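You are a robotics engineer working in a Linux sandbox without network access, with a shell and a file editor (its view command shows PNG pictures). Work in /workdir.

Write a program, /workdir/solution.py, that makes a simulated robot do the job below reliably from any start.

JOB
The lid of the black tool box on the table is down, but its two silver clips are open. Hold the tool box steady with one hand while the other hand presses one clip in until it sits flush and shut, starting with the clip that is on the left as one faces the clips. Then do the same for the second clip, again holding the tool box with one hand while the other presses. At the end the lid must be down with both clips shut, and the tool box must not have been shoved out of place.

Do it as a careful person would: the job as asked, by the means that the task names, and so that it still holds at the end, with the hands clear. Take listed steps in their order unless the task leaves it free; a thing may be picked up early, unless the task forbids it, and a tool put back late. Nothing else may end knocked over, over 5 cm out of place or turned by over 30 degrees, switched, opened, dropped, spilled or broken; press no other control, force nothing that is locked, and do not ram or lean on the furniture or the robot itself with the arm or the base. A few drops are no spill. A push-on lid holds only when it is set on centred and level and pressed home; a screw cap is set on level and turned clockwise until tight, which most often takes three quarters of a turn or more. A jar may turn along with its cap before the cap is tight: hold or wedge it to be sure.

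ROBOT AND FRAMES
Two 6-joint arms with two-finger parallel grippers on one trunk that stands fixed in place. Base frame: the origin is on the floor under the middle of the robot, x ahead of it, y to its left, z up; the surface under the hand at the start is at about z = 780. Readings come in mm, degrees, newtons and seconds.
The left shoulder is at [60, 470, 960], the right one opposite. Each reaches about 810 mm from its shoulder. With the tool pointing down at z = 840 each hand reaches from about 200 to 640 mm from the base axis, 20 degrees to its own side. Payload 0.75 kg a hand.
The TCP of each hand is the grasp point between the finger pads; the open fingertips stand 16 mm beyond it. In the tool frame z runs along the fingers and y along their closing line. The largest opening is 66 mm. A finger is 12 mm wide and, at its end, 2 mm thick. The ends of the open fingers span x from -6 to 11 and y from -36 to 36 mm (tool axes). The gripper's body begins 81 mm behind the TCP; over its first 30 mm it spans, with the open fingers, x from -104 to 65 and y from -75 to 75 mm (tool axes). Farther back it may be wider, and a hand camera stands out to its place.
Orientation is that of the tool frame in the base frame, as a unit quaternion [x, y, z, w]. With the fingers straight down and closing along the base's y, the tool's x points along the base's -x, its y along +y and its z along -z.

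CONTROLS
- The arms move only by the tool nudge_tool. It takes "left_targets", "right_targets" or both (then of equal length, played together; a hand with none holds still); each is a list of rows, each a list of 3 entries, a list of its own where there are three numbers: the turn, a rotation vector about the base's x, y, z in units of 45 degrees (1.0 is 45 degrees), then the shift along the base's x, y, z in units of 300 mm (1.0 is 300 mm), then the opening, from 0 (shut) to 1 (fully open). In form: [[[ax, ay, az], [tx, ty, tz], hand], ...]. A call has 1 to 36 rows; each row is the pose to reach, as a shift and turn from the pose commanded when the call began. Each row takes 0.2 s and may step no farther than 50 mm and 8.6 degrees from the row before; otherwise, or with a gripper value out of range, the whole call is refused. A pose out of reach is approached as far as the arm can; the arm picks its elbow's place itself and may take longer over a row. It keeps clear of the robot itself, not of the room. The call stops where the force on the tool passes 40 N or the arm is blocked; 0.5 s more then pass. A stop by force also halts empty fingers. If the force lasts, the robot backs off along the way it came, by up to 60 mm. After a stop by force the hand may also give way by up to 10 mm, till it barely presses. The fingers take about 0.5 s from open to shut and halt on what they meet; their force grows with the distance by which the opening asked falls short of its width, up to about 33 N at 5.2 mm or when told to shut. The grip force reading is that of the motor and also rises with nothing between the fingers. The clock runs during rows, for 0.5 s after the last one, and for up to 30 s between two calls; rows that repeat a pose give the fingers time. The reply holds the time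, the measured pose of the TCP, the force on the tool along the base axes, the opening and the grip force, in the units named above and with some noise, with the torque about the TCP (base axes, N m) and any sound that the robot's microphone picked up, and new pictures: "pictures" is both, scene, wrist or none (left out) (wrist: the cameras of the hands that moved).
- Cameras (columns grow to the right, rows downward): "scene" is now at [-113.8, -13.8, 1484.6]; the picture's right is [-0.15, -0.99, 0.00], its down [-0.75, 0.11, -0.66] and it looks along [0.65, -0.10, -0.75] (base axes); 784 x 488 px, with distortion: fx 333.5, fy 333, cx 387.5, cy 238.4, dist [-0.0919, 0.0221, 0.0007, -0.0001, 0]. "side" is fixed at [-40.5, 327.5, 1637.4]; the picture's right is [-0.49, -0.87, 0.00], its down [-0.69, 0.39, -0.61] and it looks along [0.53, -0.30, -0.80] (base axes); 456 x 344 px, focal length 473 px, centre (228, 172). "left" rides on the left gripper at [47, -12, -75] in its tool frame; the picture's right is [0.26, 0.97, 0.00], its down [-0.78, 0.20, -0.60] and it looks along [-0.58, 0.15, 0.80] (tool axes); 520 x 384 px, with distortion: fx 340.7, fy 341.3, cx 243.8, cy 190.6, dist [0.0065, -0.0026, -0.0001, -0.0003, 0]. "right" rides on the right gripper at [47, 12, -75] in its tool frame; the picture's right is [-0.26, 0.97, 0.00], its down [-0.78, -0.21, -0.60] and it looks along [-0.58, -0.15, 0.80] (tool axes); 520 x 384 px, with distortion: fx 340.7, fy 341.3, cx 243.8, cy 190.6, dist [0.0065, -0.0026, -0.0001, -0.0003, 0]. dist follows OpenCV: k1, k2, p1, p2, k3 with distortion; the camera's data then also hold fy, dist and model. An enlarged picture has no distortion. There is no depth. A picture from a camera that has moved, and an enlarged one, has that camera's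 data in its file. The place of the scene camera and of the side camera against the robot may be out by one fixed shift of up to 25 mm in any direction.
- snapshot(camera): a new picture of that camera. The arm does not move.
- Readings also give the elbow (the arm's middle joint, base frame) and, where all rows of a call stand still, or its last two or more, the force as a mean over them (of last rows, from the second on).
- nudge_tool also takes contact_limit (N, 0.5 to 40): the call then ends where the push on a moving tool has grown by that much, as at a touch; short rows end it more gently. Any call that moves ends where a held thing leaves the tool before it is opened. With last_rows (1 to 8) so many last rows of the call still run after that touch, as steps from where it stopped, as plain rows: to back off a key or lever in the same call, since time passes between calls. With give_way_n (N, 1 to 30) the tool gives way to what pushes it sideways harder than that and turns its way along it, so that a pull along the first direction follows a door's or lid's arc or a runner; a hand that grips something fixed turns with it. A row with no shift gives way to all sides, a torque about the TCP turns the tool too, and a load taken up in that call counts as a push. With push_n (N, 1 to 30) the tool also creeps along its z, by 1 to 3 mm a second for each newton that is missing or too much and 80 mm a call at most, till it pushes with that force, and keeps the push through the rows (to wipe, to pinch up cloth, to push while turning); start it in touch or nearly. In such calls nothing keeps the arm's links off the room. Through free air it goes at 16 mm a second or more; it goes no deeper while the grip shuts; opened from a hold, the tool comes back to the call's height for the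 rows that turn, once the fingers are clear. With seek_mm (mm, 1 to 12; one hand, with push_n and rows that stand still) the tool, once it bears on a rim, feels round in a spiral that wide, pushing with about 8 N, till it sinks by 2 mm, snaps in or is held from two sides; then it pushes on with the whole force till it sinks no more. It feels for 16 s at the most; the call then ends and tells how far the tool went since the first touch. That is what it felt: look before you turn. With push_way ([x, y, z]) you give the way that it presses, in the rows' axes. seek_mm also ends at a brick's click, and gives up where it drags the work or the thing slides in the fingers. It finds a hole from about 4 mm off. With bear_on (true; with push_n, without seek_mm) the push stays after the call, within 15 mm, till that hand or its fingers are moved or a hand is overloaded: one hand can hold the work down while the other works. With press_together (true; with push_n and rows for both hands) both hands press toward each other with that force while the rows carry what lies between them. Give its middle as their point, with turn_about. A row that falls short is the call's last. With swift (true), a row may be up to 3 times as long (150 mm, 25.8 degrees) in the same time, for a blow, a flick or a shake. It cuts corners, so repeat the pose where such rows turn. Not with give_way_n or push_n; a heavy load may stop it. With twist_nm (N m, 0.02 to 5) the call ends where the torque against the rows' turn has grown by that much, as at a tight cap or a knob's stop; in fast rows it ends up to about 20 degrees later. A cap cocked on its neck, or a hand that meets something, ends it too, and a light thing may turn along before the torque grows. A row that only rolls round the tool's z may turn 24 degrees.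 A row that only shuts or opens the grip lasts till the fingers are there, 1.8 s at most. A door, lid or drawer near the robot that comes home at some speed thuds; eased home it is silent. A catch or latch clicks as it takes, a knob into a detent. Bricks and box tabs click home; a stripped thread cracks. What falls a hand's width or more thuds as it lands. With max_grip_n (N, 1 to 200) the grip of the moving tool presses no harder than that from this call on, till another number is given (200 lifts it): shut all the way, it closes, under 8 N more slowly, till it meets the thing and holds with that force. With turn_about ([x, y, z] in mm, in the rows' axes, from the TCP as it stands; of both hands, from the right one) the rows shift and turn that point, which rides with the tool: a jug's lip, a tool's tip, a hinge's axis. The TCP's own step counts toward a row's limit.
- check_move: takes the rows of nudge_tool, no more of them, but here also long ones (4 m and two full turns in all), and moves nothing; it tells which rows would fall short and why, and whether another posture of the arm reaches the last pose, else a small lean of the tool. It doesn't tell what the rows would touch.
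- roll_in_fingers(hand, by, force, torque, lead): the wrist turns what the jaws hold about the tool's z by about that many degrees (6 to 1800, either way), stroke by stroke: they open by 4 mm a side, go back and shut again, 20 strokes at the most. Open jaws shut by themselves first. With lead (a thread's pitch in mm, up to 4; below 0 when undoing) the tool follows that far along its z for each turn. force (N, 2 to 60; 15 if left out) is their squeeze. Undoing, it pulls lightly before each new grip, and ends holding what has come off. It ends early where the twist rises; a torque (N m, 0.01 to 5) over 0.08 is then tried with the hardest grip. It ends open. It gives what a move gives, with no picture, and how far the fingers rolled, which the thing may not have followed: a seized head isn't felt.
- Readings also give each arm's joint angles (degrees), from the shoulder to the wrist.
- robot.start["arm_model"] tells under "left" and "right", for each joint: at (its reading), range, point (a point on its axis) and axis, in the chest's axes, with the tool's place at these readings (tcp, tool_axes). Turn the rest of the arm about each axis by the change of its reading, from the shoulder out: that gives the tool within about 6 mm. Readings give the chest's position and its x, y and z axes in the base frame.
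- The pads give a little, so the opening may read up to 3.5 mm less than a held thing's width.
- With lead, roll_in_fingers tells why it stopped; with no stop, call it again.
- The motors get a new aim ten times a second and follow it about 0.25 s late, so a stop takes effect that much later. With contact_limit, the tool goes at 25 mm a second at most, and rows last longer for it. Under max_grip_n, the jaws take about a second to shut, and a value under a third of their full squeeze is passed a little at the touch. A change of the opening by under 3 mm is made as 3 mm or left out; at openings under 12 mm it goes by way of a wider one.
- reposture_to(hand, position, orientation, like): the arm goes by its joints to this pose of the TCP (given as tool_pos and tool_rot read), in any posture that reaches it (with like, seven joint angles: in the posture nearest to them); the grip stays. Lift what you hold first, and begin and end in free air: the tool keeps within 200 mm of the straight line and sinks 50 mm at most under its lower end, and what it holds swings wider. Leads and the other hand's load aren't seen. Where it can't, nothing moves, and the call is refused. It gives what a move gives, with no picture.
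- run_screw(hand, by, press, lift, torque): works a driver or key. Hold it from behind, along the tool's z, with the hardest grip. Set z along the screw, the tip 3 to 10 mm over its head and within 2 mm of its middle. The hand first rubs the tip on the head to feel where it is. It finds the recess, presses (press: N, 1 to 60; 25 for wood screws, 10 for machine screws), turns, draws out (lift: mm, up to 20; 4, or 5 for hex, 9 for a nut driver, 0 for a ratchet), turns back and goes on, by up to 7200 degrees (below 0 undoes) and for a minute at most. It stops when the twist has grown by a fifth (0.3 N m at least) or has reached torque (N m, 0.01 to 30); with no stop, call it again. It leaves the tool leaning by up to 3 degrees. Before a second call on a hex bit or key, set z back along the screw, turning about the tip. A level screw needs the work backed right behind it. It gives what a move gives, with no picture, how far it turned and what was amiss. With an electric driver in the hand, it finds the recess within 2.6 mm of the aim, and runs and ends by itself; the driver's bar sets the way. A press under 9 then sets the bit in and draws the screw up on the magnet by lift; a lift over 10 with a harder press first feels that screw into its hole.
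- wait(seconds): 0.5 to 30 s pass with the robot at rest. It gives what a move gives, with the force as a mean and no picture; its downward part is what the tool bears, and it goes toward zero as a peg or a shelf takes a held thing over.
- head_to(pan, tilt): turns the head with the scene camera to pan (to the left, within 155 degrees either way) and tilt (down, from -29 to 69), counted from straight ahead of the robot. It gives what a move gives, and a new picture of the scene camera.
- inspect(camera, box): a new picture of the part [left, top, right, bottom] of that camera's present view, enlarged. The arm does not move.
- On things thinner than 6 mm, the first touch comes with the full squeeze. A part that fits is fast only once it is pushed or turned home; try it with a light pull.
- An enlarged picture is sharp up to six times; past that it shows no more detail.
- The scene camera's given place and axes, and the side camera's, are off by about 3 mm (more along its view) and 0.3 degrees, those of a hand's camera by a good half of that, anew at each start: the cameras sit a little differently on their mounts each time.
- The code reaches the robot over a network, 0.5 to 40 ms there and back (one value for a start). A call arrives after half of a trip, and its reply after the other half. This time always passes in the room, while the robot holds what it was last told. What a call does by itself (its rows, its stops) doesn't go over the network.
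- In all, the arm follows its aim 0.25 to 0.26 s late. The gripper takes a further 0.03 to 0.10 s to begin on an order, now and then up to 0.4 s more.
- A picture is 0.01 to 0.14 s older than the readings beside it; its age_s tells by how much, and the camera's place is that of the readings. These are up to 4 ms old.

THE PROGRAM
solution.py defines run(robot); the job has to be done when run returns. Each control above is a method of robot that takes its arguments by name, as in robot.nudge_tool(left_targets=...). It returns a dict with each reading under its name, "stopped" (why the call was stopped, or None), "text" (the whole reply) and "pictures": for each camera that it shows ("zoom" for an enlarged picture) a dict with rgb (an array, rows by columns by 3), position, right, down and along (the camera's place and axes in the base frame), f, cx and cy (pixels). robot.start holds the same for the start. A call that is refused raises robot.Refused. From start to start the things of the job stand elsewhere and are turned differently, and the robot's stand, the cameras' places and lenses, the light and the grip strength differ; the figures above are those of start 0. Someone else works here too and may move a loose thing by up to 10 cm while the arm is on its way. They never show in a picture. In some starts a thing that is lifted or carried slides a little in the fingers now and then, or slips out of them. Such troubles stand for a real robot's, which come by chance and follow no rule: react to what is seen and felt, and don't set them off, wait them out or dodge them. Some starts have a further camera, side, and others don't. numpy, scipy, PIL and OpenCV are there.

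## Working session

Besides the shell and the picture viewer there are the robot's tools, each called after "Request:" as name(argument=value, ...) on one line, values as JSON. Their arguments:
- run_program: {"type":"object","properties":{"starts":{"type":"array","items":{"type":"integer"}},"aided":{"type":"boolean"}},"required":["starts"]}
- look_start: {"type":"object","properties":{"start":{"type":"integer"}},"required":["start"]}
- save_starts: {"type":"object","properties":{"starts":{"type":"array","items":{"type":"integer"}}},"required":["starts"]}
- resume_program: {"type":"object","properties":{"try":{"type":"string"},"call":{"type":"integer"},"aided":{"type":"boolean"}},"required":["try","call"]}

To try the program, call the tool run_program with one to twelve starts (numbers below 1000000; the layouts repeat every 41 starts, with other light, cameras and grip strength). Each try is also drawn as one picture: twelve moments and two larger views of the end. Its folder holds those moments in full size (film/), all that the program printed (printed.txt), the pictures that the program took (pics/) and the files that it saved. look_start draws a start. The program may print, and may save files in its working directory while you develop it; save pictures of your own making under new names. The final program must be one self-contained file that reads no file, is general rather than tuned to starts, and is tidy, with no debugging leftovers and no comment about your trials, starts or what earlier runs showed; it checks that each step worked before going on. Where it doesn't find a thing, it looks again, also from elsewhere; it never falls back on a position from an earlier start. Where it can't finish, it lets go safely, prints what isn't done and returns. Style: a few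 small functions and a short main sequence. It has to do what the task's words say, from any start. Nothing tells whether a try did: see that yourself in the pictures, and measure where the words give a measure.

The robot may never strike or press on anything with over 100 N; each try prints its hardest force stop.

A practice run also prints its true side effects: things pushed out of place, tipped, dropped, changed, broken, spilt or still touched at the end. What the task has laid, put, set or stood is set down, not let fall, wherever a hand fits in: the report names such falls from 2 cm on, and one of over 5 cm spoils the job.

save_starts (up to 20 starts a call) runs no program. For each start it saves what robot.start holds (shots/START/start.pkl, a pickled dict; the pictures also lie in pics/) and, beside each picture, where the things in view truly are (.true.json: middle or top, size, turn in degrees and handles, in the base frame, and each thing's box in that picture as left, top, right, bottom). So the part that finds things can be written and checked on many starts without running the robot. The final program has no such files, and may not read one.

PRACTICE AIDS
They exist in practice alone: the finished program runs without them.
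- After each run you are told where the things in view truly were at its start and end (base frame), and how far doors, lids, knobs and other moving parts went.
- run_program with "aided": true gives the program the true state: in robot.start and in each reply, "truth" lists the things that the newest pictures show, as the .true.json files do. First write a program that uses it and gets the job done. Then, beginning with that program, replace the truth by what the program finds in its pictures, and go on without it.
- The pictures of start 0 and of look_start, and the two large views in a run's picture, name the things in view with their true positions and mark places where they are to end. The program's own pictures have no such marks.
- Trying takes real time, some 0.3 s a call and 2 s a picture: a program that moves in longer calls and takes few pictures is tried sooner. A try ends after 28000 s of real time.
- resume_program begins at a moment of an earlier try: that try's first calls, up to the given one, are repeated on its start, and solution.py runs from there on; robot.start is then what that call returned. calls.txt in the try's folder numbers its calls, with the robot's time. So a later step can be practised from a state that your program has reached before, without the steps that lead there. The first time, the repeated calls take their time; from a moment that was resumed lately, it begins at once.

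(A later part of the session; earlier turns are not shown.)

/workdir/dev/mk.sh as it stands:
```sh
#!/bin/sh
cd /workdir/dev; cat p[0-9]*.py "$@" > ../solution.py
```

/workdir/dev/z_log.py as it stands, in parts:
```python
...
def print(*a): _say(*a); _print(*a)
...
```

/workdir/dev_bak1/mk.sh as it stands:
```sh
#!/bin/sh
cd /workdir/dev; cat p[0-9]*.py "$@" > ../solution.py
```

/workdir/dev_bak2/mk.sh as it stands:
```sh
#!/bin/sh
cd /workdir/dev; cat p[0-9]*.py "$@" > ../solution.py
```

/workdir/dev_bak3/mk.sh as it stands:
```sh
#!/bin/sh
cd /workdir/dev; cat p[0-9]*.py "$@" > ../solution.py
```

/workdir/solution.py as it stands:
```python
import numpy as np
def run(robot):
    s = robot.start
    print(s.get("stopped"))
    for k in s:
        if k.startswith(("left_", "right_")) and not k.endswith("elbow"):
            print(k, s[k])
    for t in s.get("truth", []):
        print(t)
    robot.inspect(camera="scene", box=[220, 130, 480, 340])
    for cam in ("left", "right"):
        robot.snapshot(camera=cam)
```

Request:
resume_program(try="036_start416582", call=45)

```text
start 416582: the program ran to its end; ended at 81 s after 3 calls; force stops 0; side effects: tool box lid is still touched; tool box hook left is still touched; picture: runs/040_start416582/film.png
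truly, at the start (base frame, mm): tool box middle [455.0, -63.0, 842.0], turned -101.0 degrees; left tool box hook middle [367.0, 88.0, 870.0], turned to 90.0 degrees (shut 0.0, open 90.0); right tool box hook middle [318.0, -171.0, 870.0], turned to 90.0 degrees (shut 0.0, open 90.0); tool box lid middle [450.0, -62.0, 946.0], turned to -0.0 degrees (shut 0.0, open 105.0)
truly, at the end (base frame, mm): tool box middle [457.0, -62.0, 842.0], turned -101.0 degrees; left tool box hook middle [366.0, 76.0, 900.0], turned to -0.0 degrees (shut 0.0, open 90.0); right tool box hook middle [318.0, -170.0, 870.0], turned to 90.0 degrees (shut 0.0, open 90.0); tool box lid middle [452.0, -61.0, 946.0], turned to -0.0 degrees (shut 0.0, open 105.0)
truly, parts that move: left tool box hook turns from 0 (shut) to 90 (open) degrees: 90 at the start, -0 to 90 on the way, -0 at the end; right tool box hook turns from 0 (shut) to 90 (open) degrees: 90 at the start, 90 to 90 on the way, 90 at the end; tool box lid turns from 0 (shut) to 105 (open) degrees: -0 at the start, -0 to -0 on the way, -0 at the end
None
left_tool_pos [353.7, 97.6, 886.3]
left_tool_rot [0.734, 0.474, 0.35, 0.337]
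left_wrist_force [-2.5, 3.5, -19.6]
left_moment [-0.06, 0.17, -0.49]
left_grip_width 0.0
left_grip_force 25.7
left_joint angles [69.5, 21.5, 0.0, 117.2, -88.7, 46.4, 25.7]
right_tool_pos [384.3, -202.2, 974.4]
right_tool_rot [-0.341, 0.94, 0.008, 0.018]
right_wrist_force [-1.9, -2.3, 17.8]
right_still pressing with 12
right_moment [-0.23, 0.38, -0.01]
right_grip_width 0.0
right_grip_force 25.7
right_joint angles [39.5, 11.9, 0.0, 91.0, 0.1, 74.8, -0.5]
```

Request:
resume_program(try="036_start430674", call=146)

```text
start 430674: the program ran to its end; ended at 237 s after 3 calls; force stops 2, the hardest at 40 N; side effects: tool box was pushed out of place; tool box lid is still touched; picture: runs/041_start430674/film.png
truly, at the start (base frame, mm): tool box middle [447.0, 287.0, 842.0], turned 25.0 degrees; left tool box hook middle [377.0, 127.0, 870.0], turned to 90.0 degrees (shut 0.0, open 90.0); right tool box hook middle [615.0, 240.0, 870.0], turned to 90.0 degrees (shut 0.0, open 90.0); tool box lid middle [449.0, 282.0, 946.0], turned to -0.0 degrees (shut 0.0, open 105.0)
truly, at the end (base frame, mm): tool box middle [450.0, 226.0, 842.0], turned -17.0 degrees; left tool box hook middle [303.0, 151.0, 900.0], turned to 0.4 degrees (shut 0.0, open 90.0); right tool box hook middle [537.0, 80.0, 895.0], turned to 21.8 degrees (shut 0.0, open 90.0); tool box lid middle [448.0, 221.0, 946.0], turned to -0.0 degrees (shut 0.0, open 105.0); letter m middle [911.0, 162.0, 810.0], turned -98.0 degrees
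truly, parts that move: left tool box hook turns from 0 (shut) to 90 (open) degrees: 90 at the start, 0 to 90 on the way, 0.4 at the end; right tool box hook turns from 0 (shut) to 90 (open) degrees: 90 at the start, 21.8 to 90 on the way, 21.8 at the end; tool box lid turns from 0 (shut) to 105 (open) degrees: -0 at the start, -0 to -0 on the way, -0 at the end; swing handle turns from 0 (shut) to 50 (open) degrees: 38 at the start, 38 to 38 on the way, 38 at the end
stopped in row 1 (right hand): the force on the tool passed its limit at 40 N (the readings are from after the stop); the commanded pose is now the measured one
left_tool_pos [344.3, 198.6, 975.9]
left_tool_rot [0.34, 0.94, -0.008, 0.015]
left_wrist_force [5.2, -6.0, 5.7]
left_moment [0.31, 0.29, -0.04]
left_grip_width 0.0
left_grip_force 24.0
left_joint angles [43.6, 7.0, 0.0, 97.5, 0.2, 73.5, 3.6]
right_tool_pos [537.0, 66.0, 882.2]
right_tool_rot [-0.489, 0.663, 0.315, 0.47]
right_wrist_force [1.3, 1.0, 0.4]
right_moment [-0.15, -0.11, -0.26]
right_grip_width 0.2
right_grip_force 0.8
right_joint angles [41.1, 54.7, 0.0, 61.2, 94.0, 27.1, -108.5]
```

Request:
resume_program(try="036_start430674", call=163)

```text
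start 430674: the program ran to its end; ended at 263 s after 3 calls; force stops 1, the hardest at 40 N; side effects: tool box was pushed out of place; tool box lid is still touched; picture: runs/042_start430674/film.png
truly, at the start (base frame, mm): tool box middle [447.0, 287.0, 842.0], turned 25.0 degrees; left tool box hook middle [377.0, 127.0, 870.0], turned to 90.0 degrees (shut 0.0, open 90.0); right tool box hook middle [615.0, 240.0, 870.0], turned to 90.0 degrees (shut 0.0, open 90.0); tool box lid middle [449.0, 282.0, 946.0], turned to -0.0 degrees (shut 0.0, open 105.0)
truly, at the end (base frame, mm): tool box middle [450.0, 226.0, 842.0], turned -17.0 degrees; left tool box hook middle [303.0, 151.0, 900.0], turned to 0.5 degrees (shut 0.0, open 90.0); right tool box hook middle [534.0, 81.0, 898.0], turned to 11.6 degrees (shut 0.0, open 90.0); tool box lid middle [449.0, 221.0, 946.0], turned to -0.0 degrees (shut 0.0, open 105.0); letter m middle [911.0, 162.0, 810.0], turned -98.0 degrees
truly, parts that move: left tool box hook turns from 0 (shut) to 90 (open) degrees: 90 at the start, 0.4 to 90 on the way, 0.5 at the end; right tool box hook turns from 0 (shut) to 90 (open) degrees: 90 at the start, 11.6 to 90 on the way, 11.6 at the end; tool box lid turns from 0 (shut) to 105 (open) degrees: -0 at the start, -0 to -0 on the way, -0 at the end
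None
left_tool_pos [344.5, 198.5, 975.9]
left_tool_rot [0.341, 0.94, -0.012, 0.025]
left_wrist_force [0.2, -0.4, 20.0]
left_still pressing with 12
left_moment [0.46, 0.54, -0.03]
left_grip_width 0.0
left_grip_force 24.0
left_joint angles [43.6, 6.3, 0.0, 98.5, 0.2, 72.1, 3.6]
right_tool_pos [540.0, 55.8, 894.5]
right_tool_rot [-0.488, 0.652, 0.317, 0.486]
right_wrist_force [1.7, 1.5, 4.1]
right_moment [0.02, 0.04, 0.03]
right_grip_width 0.0
right_grip_force 23.4
right_joint angles [40.0, 52.5, 0.0, 64.3, 99.4, 28.4, -115.1]
```

Request:
resume_program(try="036_start430674", call=185)

```text
start 430674: the program ran to its end; ended at 294 s after 3 calls; force stops 1, the hardest at 40 N; side effects: tool box was pushed out of place; tool box lid is still touched; picture: runs/043_start430674/film.png
truly, at the start (base frame, mm): tool box middle [447.0, 287.0, 842.0], turned 25.0 degrees; left tool box hook middle [377.0, 127.0, 870.0], turned to 90.0 degrees (shut 0.0, open 90.0); right tool box hook middle [615.0, 240.0, 870.0], turned to 90.0 degrees (shut 0.0, open 90.0); tool box lid middle [449.0, 282.0, 946.0], turned to -0.0 degrees (shut 0.0, open 105.0)
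truly, at the end (base frame, mm): tool box middle [452.0, 227.0, 842.0], turned -16.0 degrees; left tool box hook middle [306.0, 150.0, 900.0], turned to 0.6 degrees (shut 0.0, open 90.0); right tool box hook middle [533.0, 83.0, 900.0], turned to 0.0 degrees (shut 0.0, open 90.0); tool box lid middle [451.0, 222.0, 946.0], turned to -0.0 degrees (shut 0.0, open 105.0); letter m middle [911.0, 162.0, 810.0], turned -98.0 degrees; letter r middle [991.0, -55.0, 852.0], turned -101.0 degrees
truly, parts that move: left tool box hook turns from 0 (shut) to 90 (open) degrees: 90 at the start, 0.5 to 90 on the way, 0.6 at the end; right tool box hook turns from 0 (shut) to 90 (open) degrees: 90 at the start, -0 to 90 on the way, 0 at the end; tool box lid turns from 0 (shut) to 105 (open) degrees: -0 at the start, -0 to -0 on the way, -0 at the end
stopped in row 1 (right hand): the force on the tool passed its limit at 40 N (the readings are from after the stop); the commanded pose is now the measured one
left_tool_pos [346.4, 197.9, 976.1]
left_tool_rot [0.34, 0.94, -0.014, 0.032]
left_wrist_force [5.8, -6.3, 6.9]
left_moment [0.19, 0.12, -0.05]
left_grip_width 0.0
left_grip_force 24.0
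left_joint angles [43.5, 6.1, 0.0, 98.7, 0.1, 71.2, 3.6]
right_tool_pos [551.8, 50.7, 895.9]
right_tool_rot [-0.467, 0.669, 0.32, 0.482]
right_wrist_force [-6.1, -6.0, 1.2]
right_moment [0.11, 0.06, 0.11]
right_grip_width 0.0
right_grip_force 0.0
right_joint angles [39.3, 53.1, 0.0, 62.6, 97.4, 27.7, -110.2]
```

```bash
cd /workdir/dev; ./mk.sh; md5sum ../solution.py final_v2.py.txt; python3 -c "
import random,os,re
used={int(re.search(r'start(\d+)',d).group(1)) for d in os.listdir('/workdir/runs') if 'start' in d}
r=random.SystemRandom(); out=[]
while len(out)<12:
    n=r.randrange(1000,1000000)
    if n not in used and n not in out: out.append(n)
print(out,[n%41 for n in out])"
```

```text
8c1b555bce172b35d3328b4f9afa2797  ../solution.py
8c1b555bce172b35d3328b4f9afa2797  final_v2.py.txt
[850390, 208638, 706624, 695532, 907227, 360481, 113392, 579492, 283660, 552857, 18020, 114608] [9, 30, 30, 8, 20, 9, 27, 39, 22, 13, 21, 13]
```

Request:
run_program(starts=[850390,208638,706624,695532,907227,360481,113392,579492,283660,552857,18020,114608])

```text
start 850390: the program ran to its end; ended at 423 s after 285 calls; force stops 0; side effects: none; picture: runs/044_start850390/film.png
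truly, at the start (base frame, mm): tool box middle [493.0, -120.0, 842.0], turned 114.0 degrees; left tool box hook middle [651.0, -195.0, 870.0], turned to 90.0 degrees (shut 0.0, open 90.0); right tool box hook middle [545.0, 47.0, 870.0], turned to 90.0 degrees (shut 0.0, open 90.0); tool box lid middle [498.0, -118.0, 946.0], turned to -0.0 degrees (shut 0.0, open 105.0)
truly, at the end (base frame, mm): tool box middle [495.0, -118.0, 842.0], turned 113.0 degrees; left tool box hook middle [647.0, -183.0, 900.0], turned to 0.7 degrees (shut 0.0, open 90.0); right tool box hook middle [555.0, 36.0, 900.0], turned to 0.2 degrees (shut 0.0, open 90.0)
truly, parts that move: left tool box hook turns from 0 (shut) to 90 (open) degrees: 90 at the start, -0 to 90 on the way, 0.7 at the end; right tool box hook turns from 0 (shut) to 90 (open) degrees: 90 at the start, -0 to 90 on the way, 0.2 at the end; tool box lid turns from 0 (shut) to 105 (open) degrees: -0 at the start, -0 to -0 on the way, -0 at the end; swing handle turns from 0 (shut) to 50 (open) degrees: 38 at the start, 38 to 38 on the way, 38 at the end
Both clips are shut and the box is in its place.

start 208638: the program ran to its end; ended at 330 s after 213 calls; force stops 1, the hardest at 40 N; side effects: none; picture: runs/044_start208638/film.png
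truly, at the start (base frame, mm): tool box middle [455.0, 50.0, 842.0], turned 144.0 degrees; left tool box hook middle [629.0, 65.0, 870.0], turned to 90.0 degrees (shut 0.0, open 90.0); right tool box hook middle [416.0, 221.0, 870.0], turned to 90.0 degrees (shut 0.0, open 90.0); tool box lid middle [458.0, 54.0, 946.0], turned to -0.0 degrees (shut 0.0, open 105.0)
truly, at the end (base frame, mm): tool box middle [453.0, 48.0, 842.0], turned 144.0 degrees; left tool box hook middle [617.0, 71.0, 900.0], turned to 0.5 degrees (shut 0.0, open 90.0); right tool box hook middle [425.0, 210.0, 900.0], turned to 0.2 degrees (shut 0.0, open 90.0)
truly, parts that move: left tool box hook turns from 0 (shut) to 90 (open) degrees: 90 at the start, -0 to 90 on the way, 0.5 at the end; right tool box hook turns from 0 (shut) to 90 (open) degrees: 90 at the start, -0 to 90 on the way, 0.2 at the end; tool box lid turns from 0 (shut) to 105 (open) degrees: -0 at the start, -0 to -0 on the way, -0 at the end
Both clips are shut and the box is in its place.

start 706624: the program ran to its end; ended at 348 s after 216 calls; force stops 2, the hardest at 40 N; side effects: none; picture: runs/044_start706624/film.png
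truly, at the start (base frame, mm): tool box middle [455.0, 50.0, 842.0], turned 144.0 degrees; left tool box hook middle [629.0, 65.0, 870.0], turned to 90.0 degrees (shut 0.0, open 90.0); right tool box hook middle [416.0, 221.0, 870.0], turned to 90.0 degrees (shut 0.0, open 90.0); tool box lid middle [458.0, 54.0, 946.0], turned to -0.0 degrees (shut 0.0, open 105.0)
truly, at the end (base frame, mm): tool box middle [459.0, 55.0, 842.0], turned 145.0 degrees; left tool box hook middle [622.0, 80.0, 900.0], turned to 0.4 degrees (shut 0.0, open 90.0); right tool box hook middle [429.0, 217.0, 900.0], turned to 0.2 degrees (shut 0.0, open 90.0)
truly, parts that move: left tool box hook turns from 0 (shut) to 90 (open) degrees: 90 at the start, -0 to 90 on the way, 0.4 at the end; right tool box hook turns from 0 (shut) to 90 (open) degrees: 90 at the start, -0 to 90 on the way, 0.2 at the end; tool box lid turns from 0 (shut) to 105 (open) degrees: -0 at the start, -0 to -0 on the way, -0 at the end
Both clips are shut and the box is in its place.

start 695532: the program ran to its end; ended at 384 s after 251 calls; force stops 0; side effects: none; picture: runs/044_start695532/film.png
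truly, at the start (base frame, mm): tool box middle [408.0, 153.0, 842.0], turned 72.0 degrees; left tool box hook middle [477.0, -8.0, 870.0], turned to 90.0 degrees (shut 0.0, open 90.0); right tool box hook middle [558.0, 243.0, 870.0], turned to 90.0 degrees (shut 0.0, open 90.0); tool box lid middle [413.0, 151.0, 946.0], turned to -0.0 degrees (shut 0.0, open 105.0)
truly, at the end (base frame, mm): tool box middle [406.0, 154.0, 842.0], turned 71.0 degrees; left tool box hook middle [477.0, 5.0, 900.0], turned to 0.6 degrees (shut 0.0, open 90.0); right tool box hook middle [553.0, 230.0, 900.0], turned to 0.2 degrees (shut 0.0, open 90.0); swing handle middle [596.0, -560.0, 1167.0], turned to 38.0 degrees (shut 0.0, open 50.0); tool box lid middle [411.0, 153.0, 946.0], turned to -0.0 degrees (shut 0.0, open 105.0)
truly, parts that move: left tool box hook turns from 0 (shut) to 90 (open) degrees: 90 at the start, -0 to 90 on the way, 0.6 at the end; right tool box hook turns from 0 (shut) to 90 (open) degrees: 90 at the start, -0 to 90 on the way, 0.2 at the end; tool box lid turns from 0 (shut) to 105 (open) degrees: -0 at the start, -0 to -0 on the way, -0 at the end; swing handle turns from 0 (shut) to 50 (open) degrees: 38 at the start, 38 to 38 on the way, 38 at the end
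Both clips are shut and the box is in its place.

start 907227: the program ran to its end; ended at 219 s after 120 calls; force stops 0; side effects: none; picture: runs/044_start907227/film.png
truly, at the start (base frame, mm): tool box middle [652.0, 80.0, 842.0], turned -90.0 degrees; left tool box hook middle [536.0, 212.0, 870.0], turned to 90.0 degrees (shut 0.0, open 90.0); right tool box hook middle [536.0, -52.0, 870.0], turned to 90.0 degrees (shut 0.0, open 90.0); tool box lid middle [646.0, 80.0, 946.0], turned to -0.0 degrees (shut 0.0, open 105.0)
truly, at the end (base frame, mm): tool box middle [655.0, 82.0, 842.0], turned -90.0 degrees; left tool box hook middle [540.0, 200.0, 900.0], turned to 0.4 degrees (shut 0.0, open 90.0); right tool box hook middle [541.0, -36.0, 900.0], turned to 0.1 degrees (shut 0.0, open 90.0); swing handle middle [596.0, -660.0, 1167.0], turned to 38.0 degrees (shut 0.0, open 50.0)
truly, parts that move: left tool box hook turns from 0 (shut) to 90 (open) degrees: 90 at the start, -0 to 90 on the way, 0.4 at the end; right tool box hook turns from 0 (shut) to 90 (open) degrees: 90 at the start, -0 to 90 on the way, 0.1 at the end; tool box lid turns from 0 (shut) to 105 (open) degrees: -0 at the start, -0 to -0 on the way, -0 at the end; swing handle turns from 0 (shut) to 50 (open) degrees: 38 at the start, 38 to 38 on the way, 38 at the end
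Both clips are shut and the box is in its place.

start 360481: the program ran to its end; ended at 429 s after 287 calls; force stops 1, the hardest at 40 N; side effects: none; picture: runs/044_start360481/film.png
truly, at the start (base frame, mm): tool box middle [493.0, -120.0, 842.0], turned 114.0 degrees; left tool box hook middle [651.0, -195.0, 870.0], turned to 90.0 degrees (shut 0.0, open 90.0); right tool box hook middle [545.0, 47.0, 870.0], turned to 90.0 degrees (shut 0.0, open 90.0); tool box lid middle [498.0, -118.0, 946.0], turned to -0.0 degrees (shut 0.0, open 105.0)
truly, at the end (base frame, mm): tool box middle [488.0, -117.0, 842.0], turned 113.0 degrees; left tool box hook middle [641.0, -180.0, 900.0], turned to 0.8 degrees (shut 0.0, open 90.0); right tool box hook middle [546.0, 37.0, 900.0], turned to 0.2 degrees (shut 0.0, open 90.0)
truly, parts that move: left tool box hook turns from 0 (shut) to 90 (open) degrees: 90 at the start, -0 to 90 on the way, 0.8 at the end; right tool box hook turns from 0 (shut) to 90 (open) degrees: 90 at the start, -0 to 90 on the way, 0.2 at the end; tool box lid turns from 0 (shut) to 105 (open) degrees: -0 at the start, -0 to -0 on the way, -0 at the end
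Both clips are shut and the box is in its place.

start 113392: the program ran to its end; ended at 332 s after 220 calls; force stops 0; side effects: none; picture: runs/044_start113392/film.png
truly, at the start (base frame, mm): tool box middle [414.0, -5.0, 842.0], turned 71.0 degrees; left tool box hook middle [480.0, -167.0, 870.0], turned to 90.0 degrees (shut 0.0, open 90.0); right tool box hook middle [565.0, 83.0, 870.0], turned to 90.0 degrees (shut 0.0, open 90.0); tool box lid middle [419.0, -7.0, 946.0], turned to -0.0 degrees (shut 0.0, open 105.0)
truly, at the end (base frame, mm): tool box middle [410.0, -3.0, 842.0], turned 72.0 degrees; left tool box hook middle [482.0, -152.0, 900.0], turned to 0.6 degrees (shut 0.0, open 90.0); right tool box hook middle [556.0, 73.0, 900.0], turned to 0.2 degrees (shut 0.0, open 90.0)
truly, parts that move: left tool box hook turns from 0 (shut) to 90 (open) degrees: 90 at the start, -0 to 90 on the way, 0.6 at the end; right tool box hook turns from 0 (shut) to 90 (open) degrees: 90 at the start, -0 to 90 on the way, 0.2 at the end; tool box lid turns from 0 (shut) to 105 (open) degrees: -0 at the start, -0 to -0 on the way, -0 at the end
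Both clips are shut and the box is in its place.

start 579492: the program ran to its end; ended at 223 s after 118 calls; force stops 0; side effects: none; picture: runs/044_start579492/film.png
truly, at the start (base frame, mm): tool box middle [641.0, -70.0, 842.0], turned -90.0 degrees; left tool box hook middle [526.0, 62.0, 870.0], turned to 90.0 degrees (shut 0.0, open 90.0); right tool box hook middle [526.0, -202.0, 870.0], turned to 90.0 degrees (shut 0.0, open 90.0); tool box lid middle [636.0, -70.0, 946.0], turned to -0.0 degrees (shut 0.0, open 105.0)
truly, at the end (base frame, mm): tool box middle [645.0, -71.0, 842.0], turned -90.0 degrees; left tool box hook middle [530.0, 48.0, 900.0], turned to 0.3 degrees (shut 0.0, open 90.0); right tool box hook middle [530.0, -189.0, 900.0], turned to 0.1 degrees (shut 0.0, open 90.0)
truly, parts that move: left tool box hook turns from 0 (shut) to 90 (open) degrees: 90 at the start, -0 to 90 on the way, 0.3 at the end; right tool box hook turns from 0 (shut) to 90 (open) degrees: 90 at the start, -0 to 90 on the way, 0.1 at the end; tool box lid turns from 0 (shut) to 105 (open) degrees: -0 at the start, -0 to -0 on the way, -0 at the end; swing handle turns from 0 (shut) to 50 (open) degrees: 38 at the start, 38 to 38 on the way, 38 at the end
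Both clips are shut and the box is in its place.

start 283660: the program ran to its end; ended at 205 s after 109 calls; force stops 0; side effects: none; picture: runs/044_start283660/film.png
truly, at the start (base frame, mm): tool box middle [455.0, -63.0, 842.0], turned -101.0 degrees; left tool box hook middle [367.0, 89.0, 870.0], turned to 90.0 degrees (shut 0.0, open 90.0); right tool box hook middle [318.0, -171.0, 870.0], turned to 90.0 degrees (shut 0.0, open 90.0); tool box lid middle [450.0, -62.0, 946.0], turned to -0.0 degrees (shut 0.0, open 105.0)
truly, at the end (base frame, mm): tool box middle [457.0, -63.0, 842.0], turned -101.0 degrees; left tool box hook middle [366.0, 75.0, 900.0], turned to 0.4 degrees (shut 0.0, open 90.0); right tool box hook middle [322.0, -158.0, 900.0], turned to 0.1 degrees (shut 0.0, open 90.0)
truly, parts that move: left tool box hook turns from 0 (shut) to 90 (open) degrees: 90 at the start, -0 to 90 on the way, 0.4 at the end; right tool box hook turns from 0 (shut) to 90 (open) degrees: 90 at the start, -0 to 90 on the way, 0.1 at the end; tool box lid turns from 0 (shut) to 105 (open) degrees: -0 at the start, -0 to -0 on the way, -0 at the end
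Both clips are shut and the box is in its place.

start 552857: the program ran to its end; ended at 192 s after 106 calls; force stops 0; side effects: none; picture: runs/044_start552857/film.png
truly, at the start (base frame, mm): tool box middle [498.0, -89.0, 842.0], turned -158.0 degrees; left tool box hook middle [578.0, 66.0, 870.0], turned to 90.0 degrees (shut 0.0, open 90.0); right tool box hook middle [333.0, -31.0, 870.0], turned to 90.0 degrees (shut 0.0, open 90.0); tool box lid middle [496.0, -84.0, 946.0], turned to -0.0 degrees (shut 0.0, open 105.0)
truly, at the end (base frame, mm): tool box middle [499.0, -89.0, 842.0], turned -158.0 degrees; left tool box hook middle [567.0, 61.0, 900.0], turned to 0.4 degrees (shut 0.0, open 90.0); right tool box hook middle [347.0, -26.0, 900.0], turned to 0.1 degrees (shut 0.0, open 90.0)
truly, parts that move: left tool box hook turns from 0 (shut) to 90 (open) degrees: 90 at the start, -0 to 90 on the way, 0.4 at the end; right tool box hook turns from 0 (shut) to 90 (open) degrees: 90 at the start, -0 to 90 on the way, 0.1 at the end; tool box lid turns from 0 (shut) to 105 (open) degrees: -0 at the start, -0 to -0 on the way, -0 at the end
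Both clips are shut and the box is in its place.

start 18020: the program ran to its end; ended at 312 s after 200 calls; force stops 0; side effects: none; picture: runs/044_start18020/film.png
truly, at the start (base frame, mm): tool box middle [435.0, -105.0, 842.0], turned -160.0 degrees; left tool box hook middle [520.0, 48.0, 870.0], turned to 90.0 degrees (shut 0.0, open 90.0); right tool box hook middle [272.0, -42.0, 870.0], turned to 90.0 degrees (shut 0.0, open 90.0); tool box lid middle [433.0, -100.0, 946.0], turned to -0.0 degrees (shut 0.0, open 105.0)
truly, at the end (base frame, mm): tool box middle [437.0, -109.0, 842.0], turned -160.0 degrees; left tool box hook middle [508.0, 40.0, 900.0], turned to 0.5 degrees (shut 0.0, open 90.0); right tool box hook middle [286.0, -42.0, 900.0], turned to 0.2 degrees (shut 0.0, open 90.0); tool box lid middle [435.0, -104.0, 946.0], turned to -0.0 degrees (shut 0.0, open 105.0)
truly, parts that move: left tool box hook turns from 0 (shut) to 90 (open) degrees: 90 at the start, -0 to 90 on the way, 0.5 at the end; right tool box hook turns from 0 (shut) to 90 (open) degrees: 90 at the start, -0 to 90 on the way, 0.2 at the end; tool box lid turns from 0 (shut) to 105 (open) degrees: -0 at the start, -0 to -0 on the way, -0 at the end
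Both clips are shut and the box is in its place.

start 114608: the program ran to its end; ended at 197 s after 109 calls; force stops 0; side effects: none; picture: runs/044_start114608/film.png
truly, at the start (base frame, mm): tool box middle [498.0, -89.0, 842.0], turned -158.0 degrees; left tool box hook middle [578.0, 66.0, 870.0], turned to 90.0 degrees (shut 0.0, open 90.0); right tool box hook middle [333.0, -31.0, 870.0], turned to 90.0 degrees (shut 0.0, open 90.0); tool box lid middle [496.0, -84.0, 946.0], turned to -0.0 degrees (shut 0.0, open 105.0)
truly, at the end (base frame, mm): tool box middle [501.0, -90.0, 842.0], turned -159.0 degrees; left tool box hook middle [570.0, 60.0, 900.0], turned to 0.4 degrees (shut 0.0, open 90.0); right tool box hook middle [349.0, -26.0, 900.0], turned to 0.1 degrees (shut 0.0, open 90.0)
truly, parts that move: left tool box hook turns from 0 (shut) to 90 (open) degrees: 90 at the start, -0 to 90 on the way, 0.4 at the end; right tool box hook turns from 0 (shut) to 90 (open) degrees: 90 at the start, -0 to 90 on the way, 0.1 at the end; tool box lid turns from 0 (shut) to 105 (open) degrees: -0 at the start, -0 to -0 on the way, -0 at the end
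Both clips are shut and the box is in its place.
```

```bash
cd /workdir; md5sum solution.py; for d in runs/035_* runs/036_* runs/044_*; do echo "$d calls=$(wc -l < $d/calls.txt) scene_pics=$(ls $d/pics | grep -c 'scene.png') $(md5sum < $d/solution.py | cut -c1-6) $(wc -l < $d/printed.txt)"; done
```

```text
8c1b555bce172b35d3328b4f9afa2797  solution.py
runs/035_start128079 calls=250 scene_pics=33 8c1b55 1
runs/035_start235355 calls=119 scene_pics=16 8c1b55 1
runs/035_start235468 calls=108 scene_pics=16 8c1b55 1
runs/035_start249589 calls=109 scene_pics=16 8c1b55 1
runs/035_start281092 calls=240 scene_pics=33 8c1b55 1
runs/035_start368979 calls=115 scene_pics=16 8c1b55 1
runs/035_start531977 calls=110 scene_pics=16 8c1b55 1
runs/035_start603469 calls=111 scene_pics=16 8c1b55 1
runs/035_start625635 calls=111 scene_pics=16 8c1b55 1
runs/035_start851963 calls=117 scene_pics=16 8c1b55 1
runs/035_start889643 calls=135 scene_pics=16 8c1b55 1
runs/035_start979367 calls=132 scene_pics=20 8c1b55 2
runs/036_start116801 calls=244 scene_pics=39 8c1b55 1
runs/036_start171294 calls=223 scene_pics=33 8c1b55 1
runs/036_start284729 calls=111 scene_pics=16 8c1b55 1
runs/036_start297906 calls=130 scene_pics=16 8c1b55 1
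runs/036_start410451 calls=114 scene_pics=16 8c1b55 1
runs/036_start416582 calls=112 scene_pics=16 8c1b55 1
runs/036_start417927 calls=292 scene_pics=37 8c1b55 1
runs/036_start430674 calls=294 scene_pics=39 8c1b55 2
runs/036_start572557 calls=225 scene_pics=33 8c1b55 1
runs/036_start577504 calls=131 scene_pics=16 8c1b55 1
runs/036_start875372 calls=108 scene_pics=16 8c1b55 1
runs/036_start910605 calls=210 scene_pics=31 8c1b55 1
runs/044_start113392 calls=220 scene_pics=34 8c1b55 1
runs/044_start114608 calls=109 scene_pics=16 8c1b55 1
runs/044_start18020 calls=200 scene_pics=31 8c1b55 1
runs/044_start208638 calls=213 scene_pics=32 8c1b55 1
runs/044_start283660 calls=109 scene_pics=16 8c1b55 1
runs/044_start360481 calls=287 scene_pics=40 8c1b55 1
runs/044_start552857 calls=106 scene_pics=16 8c1b55 1
runs/044_start579492 calls=118 scene_pics=16 8c1b55 1
runs/044_start695532 calls=251 scene_pics=37 8c1b55 1
runs/044_start706624 calls=216 scene_pics=30 8c1b55 1
runs/044_start850390 calls=285 scene_pics=47 8c1b55 1
runs/044_start907227 calls=120 scene_pics=16 8c1b55 1
```

View /workdir/runs/044_start706624/film.png

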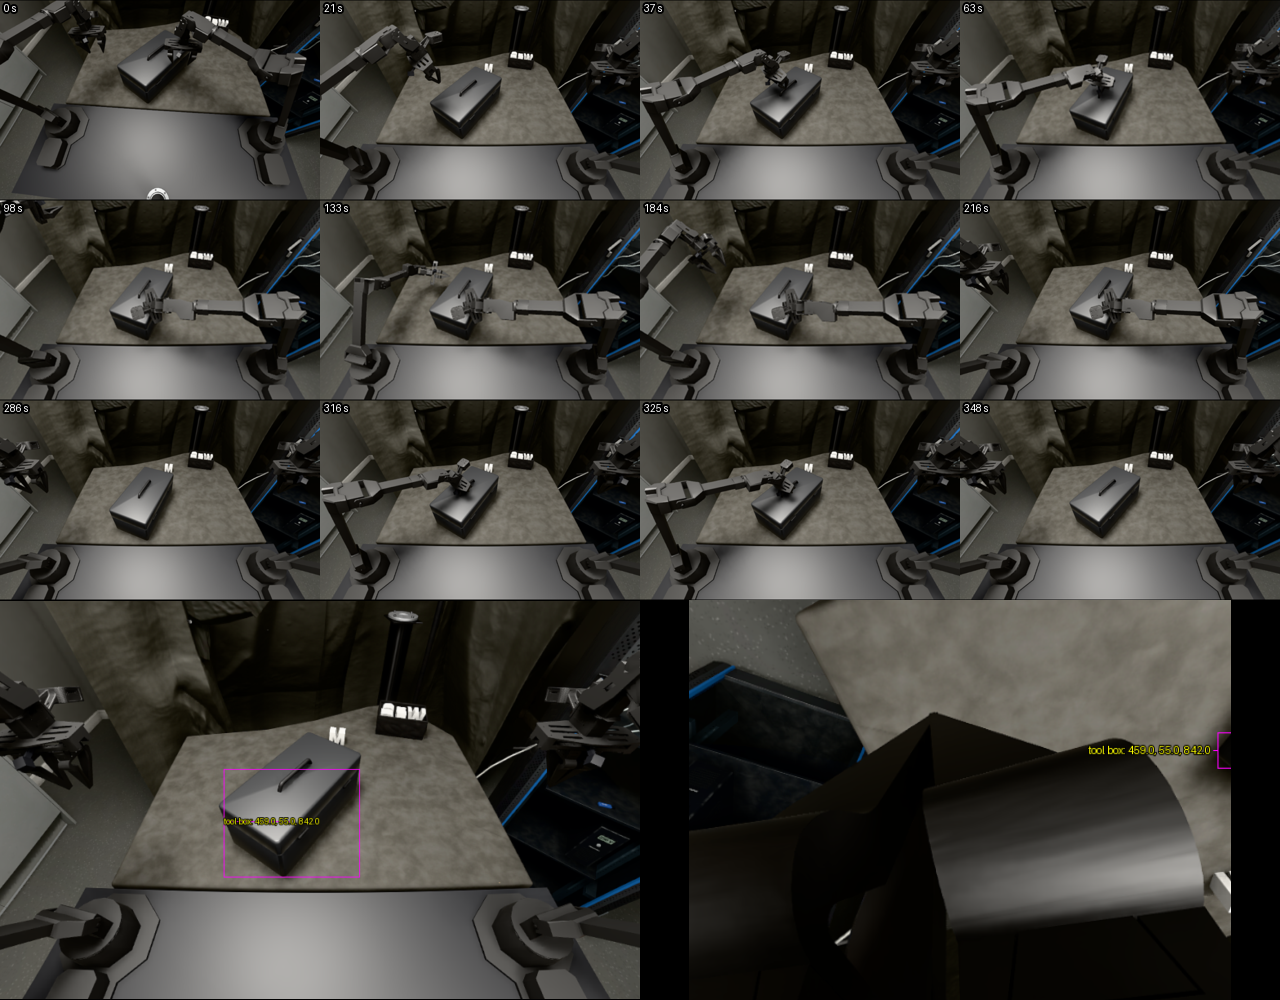

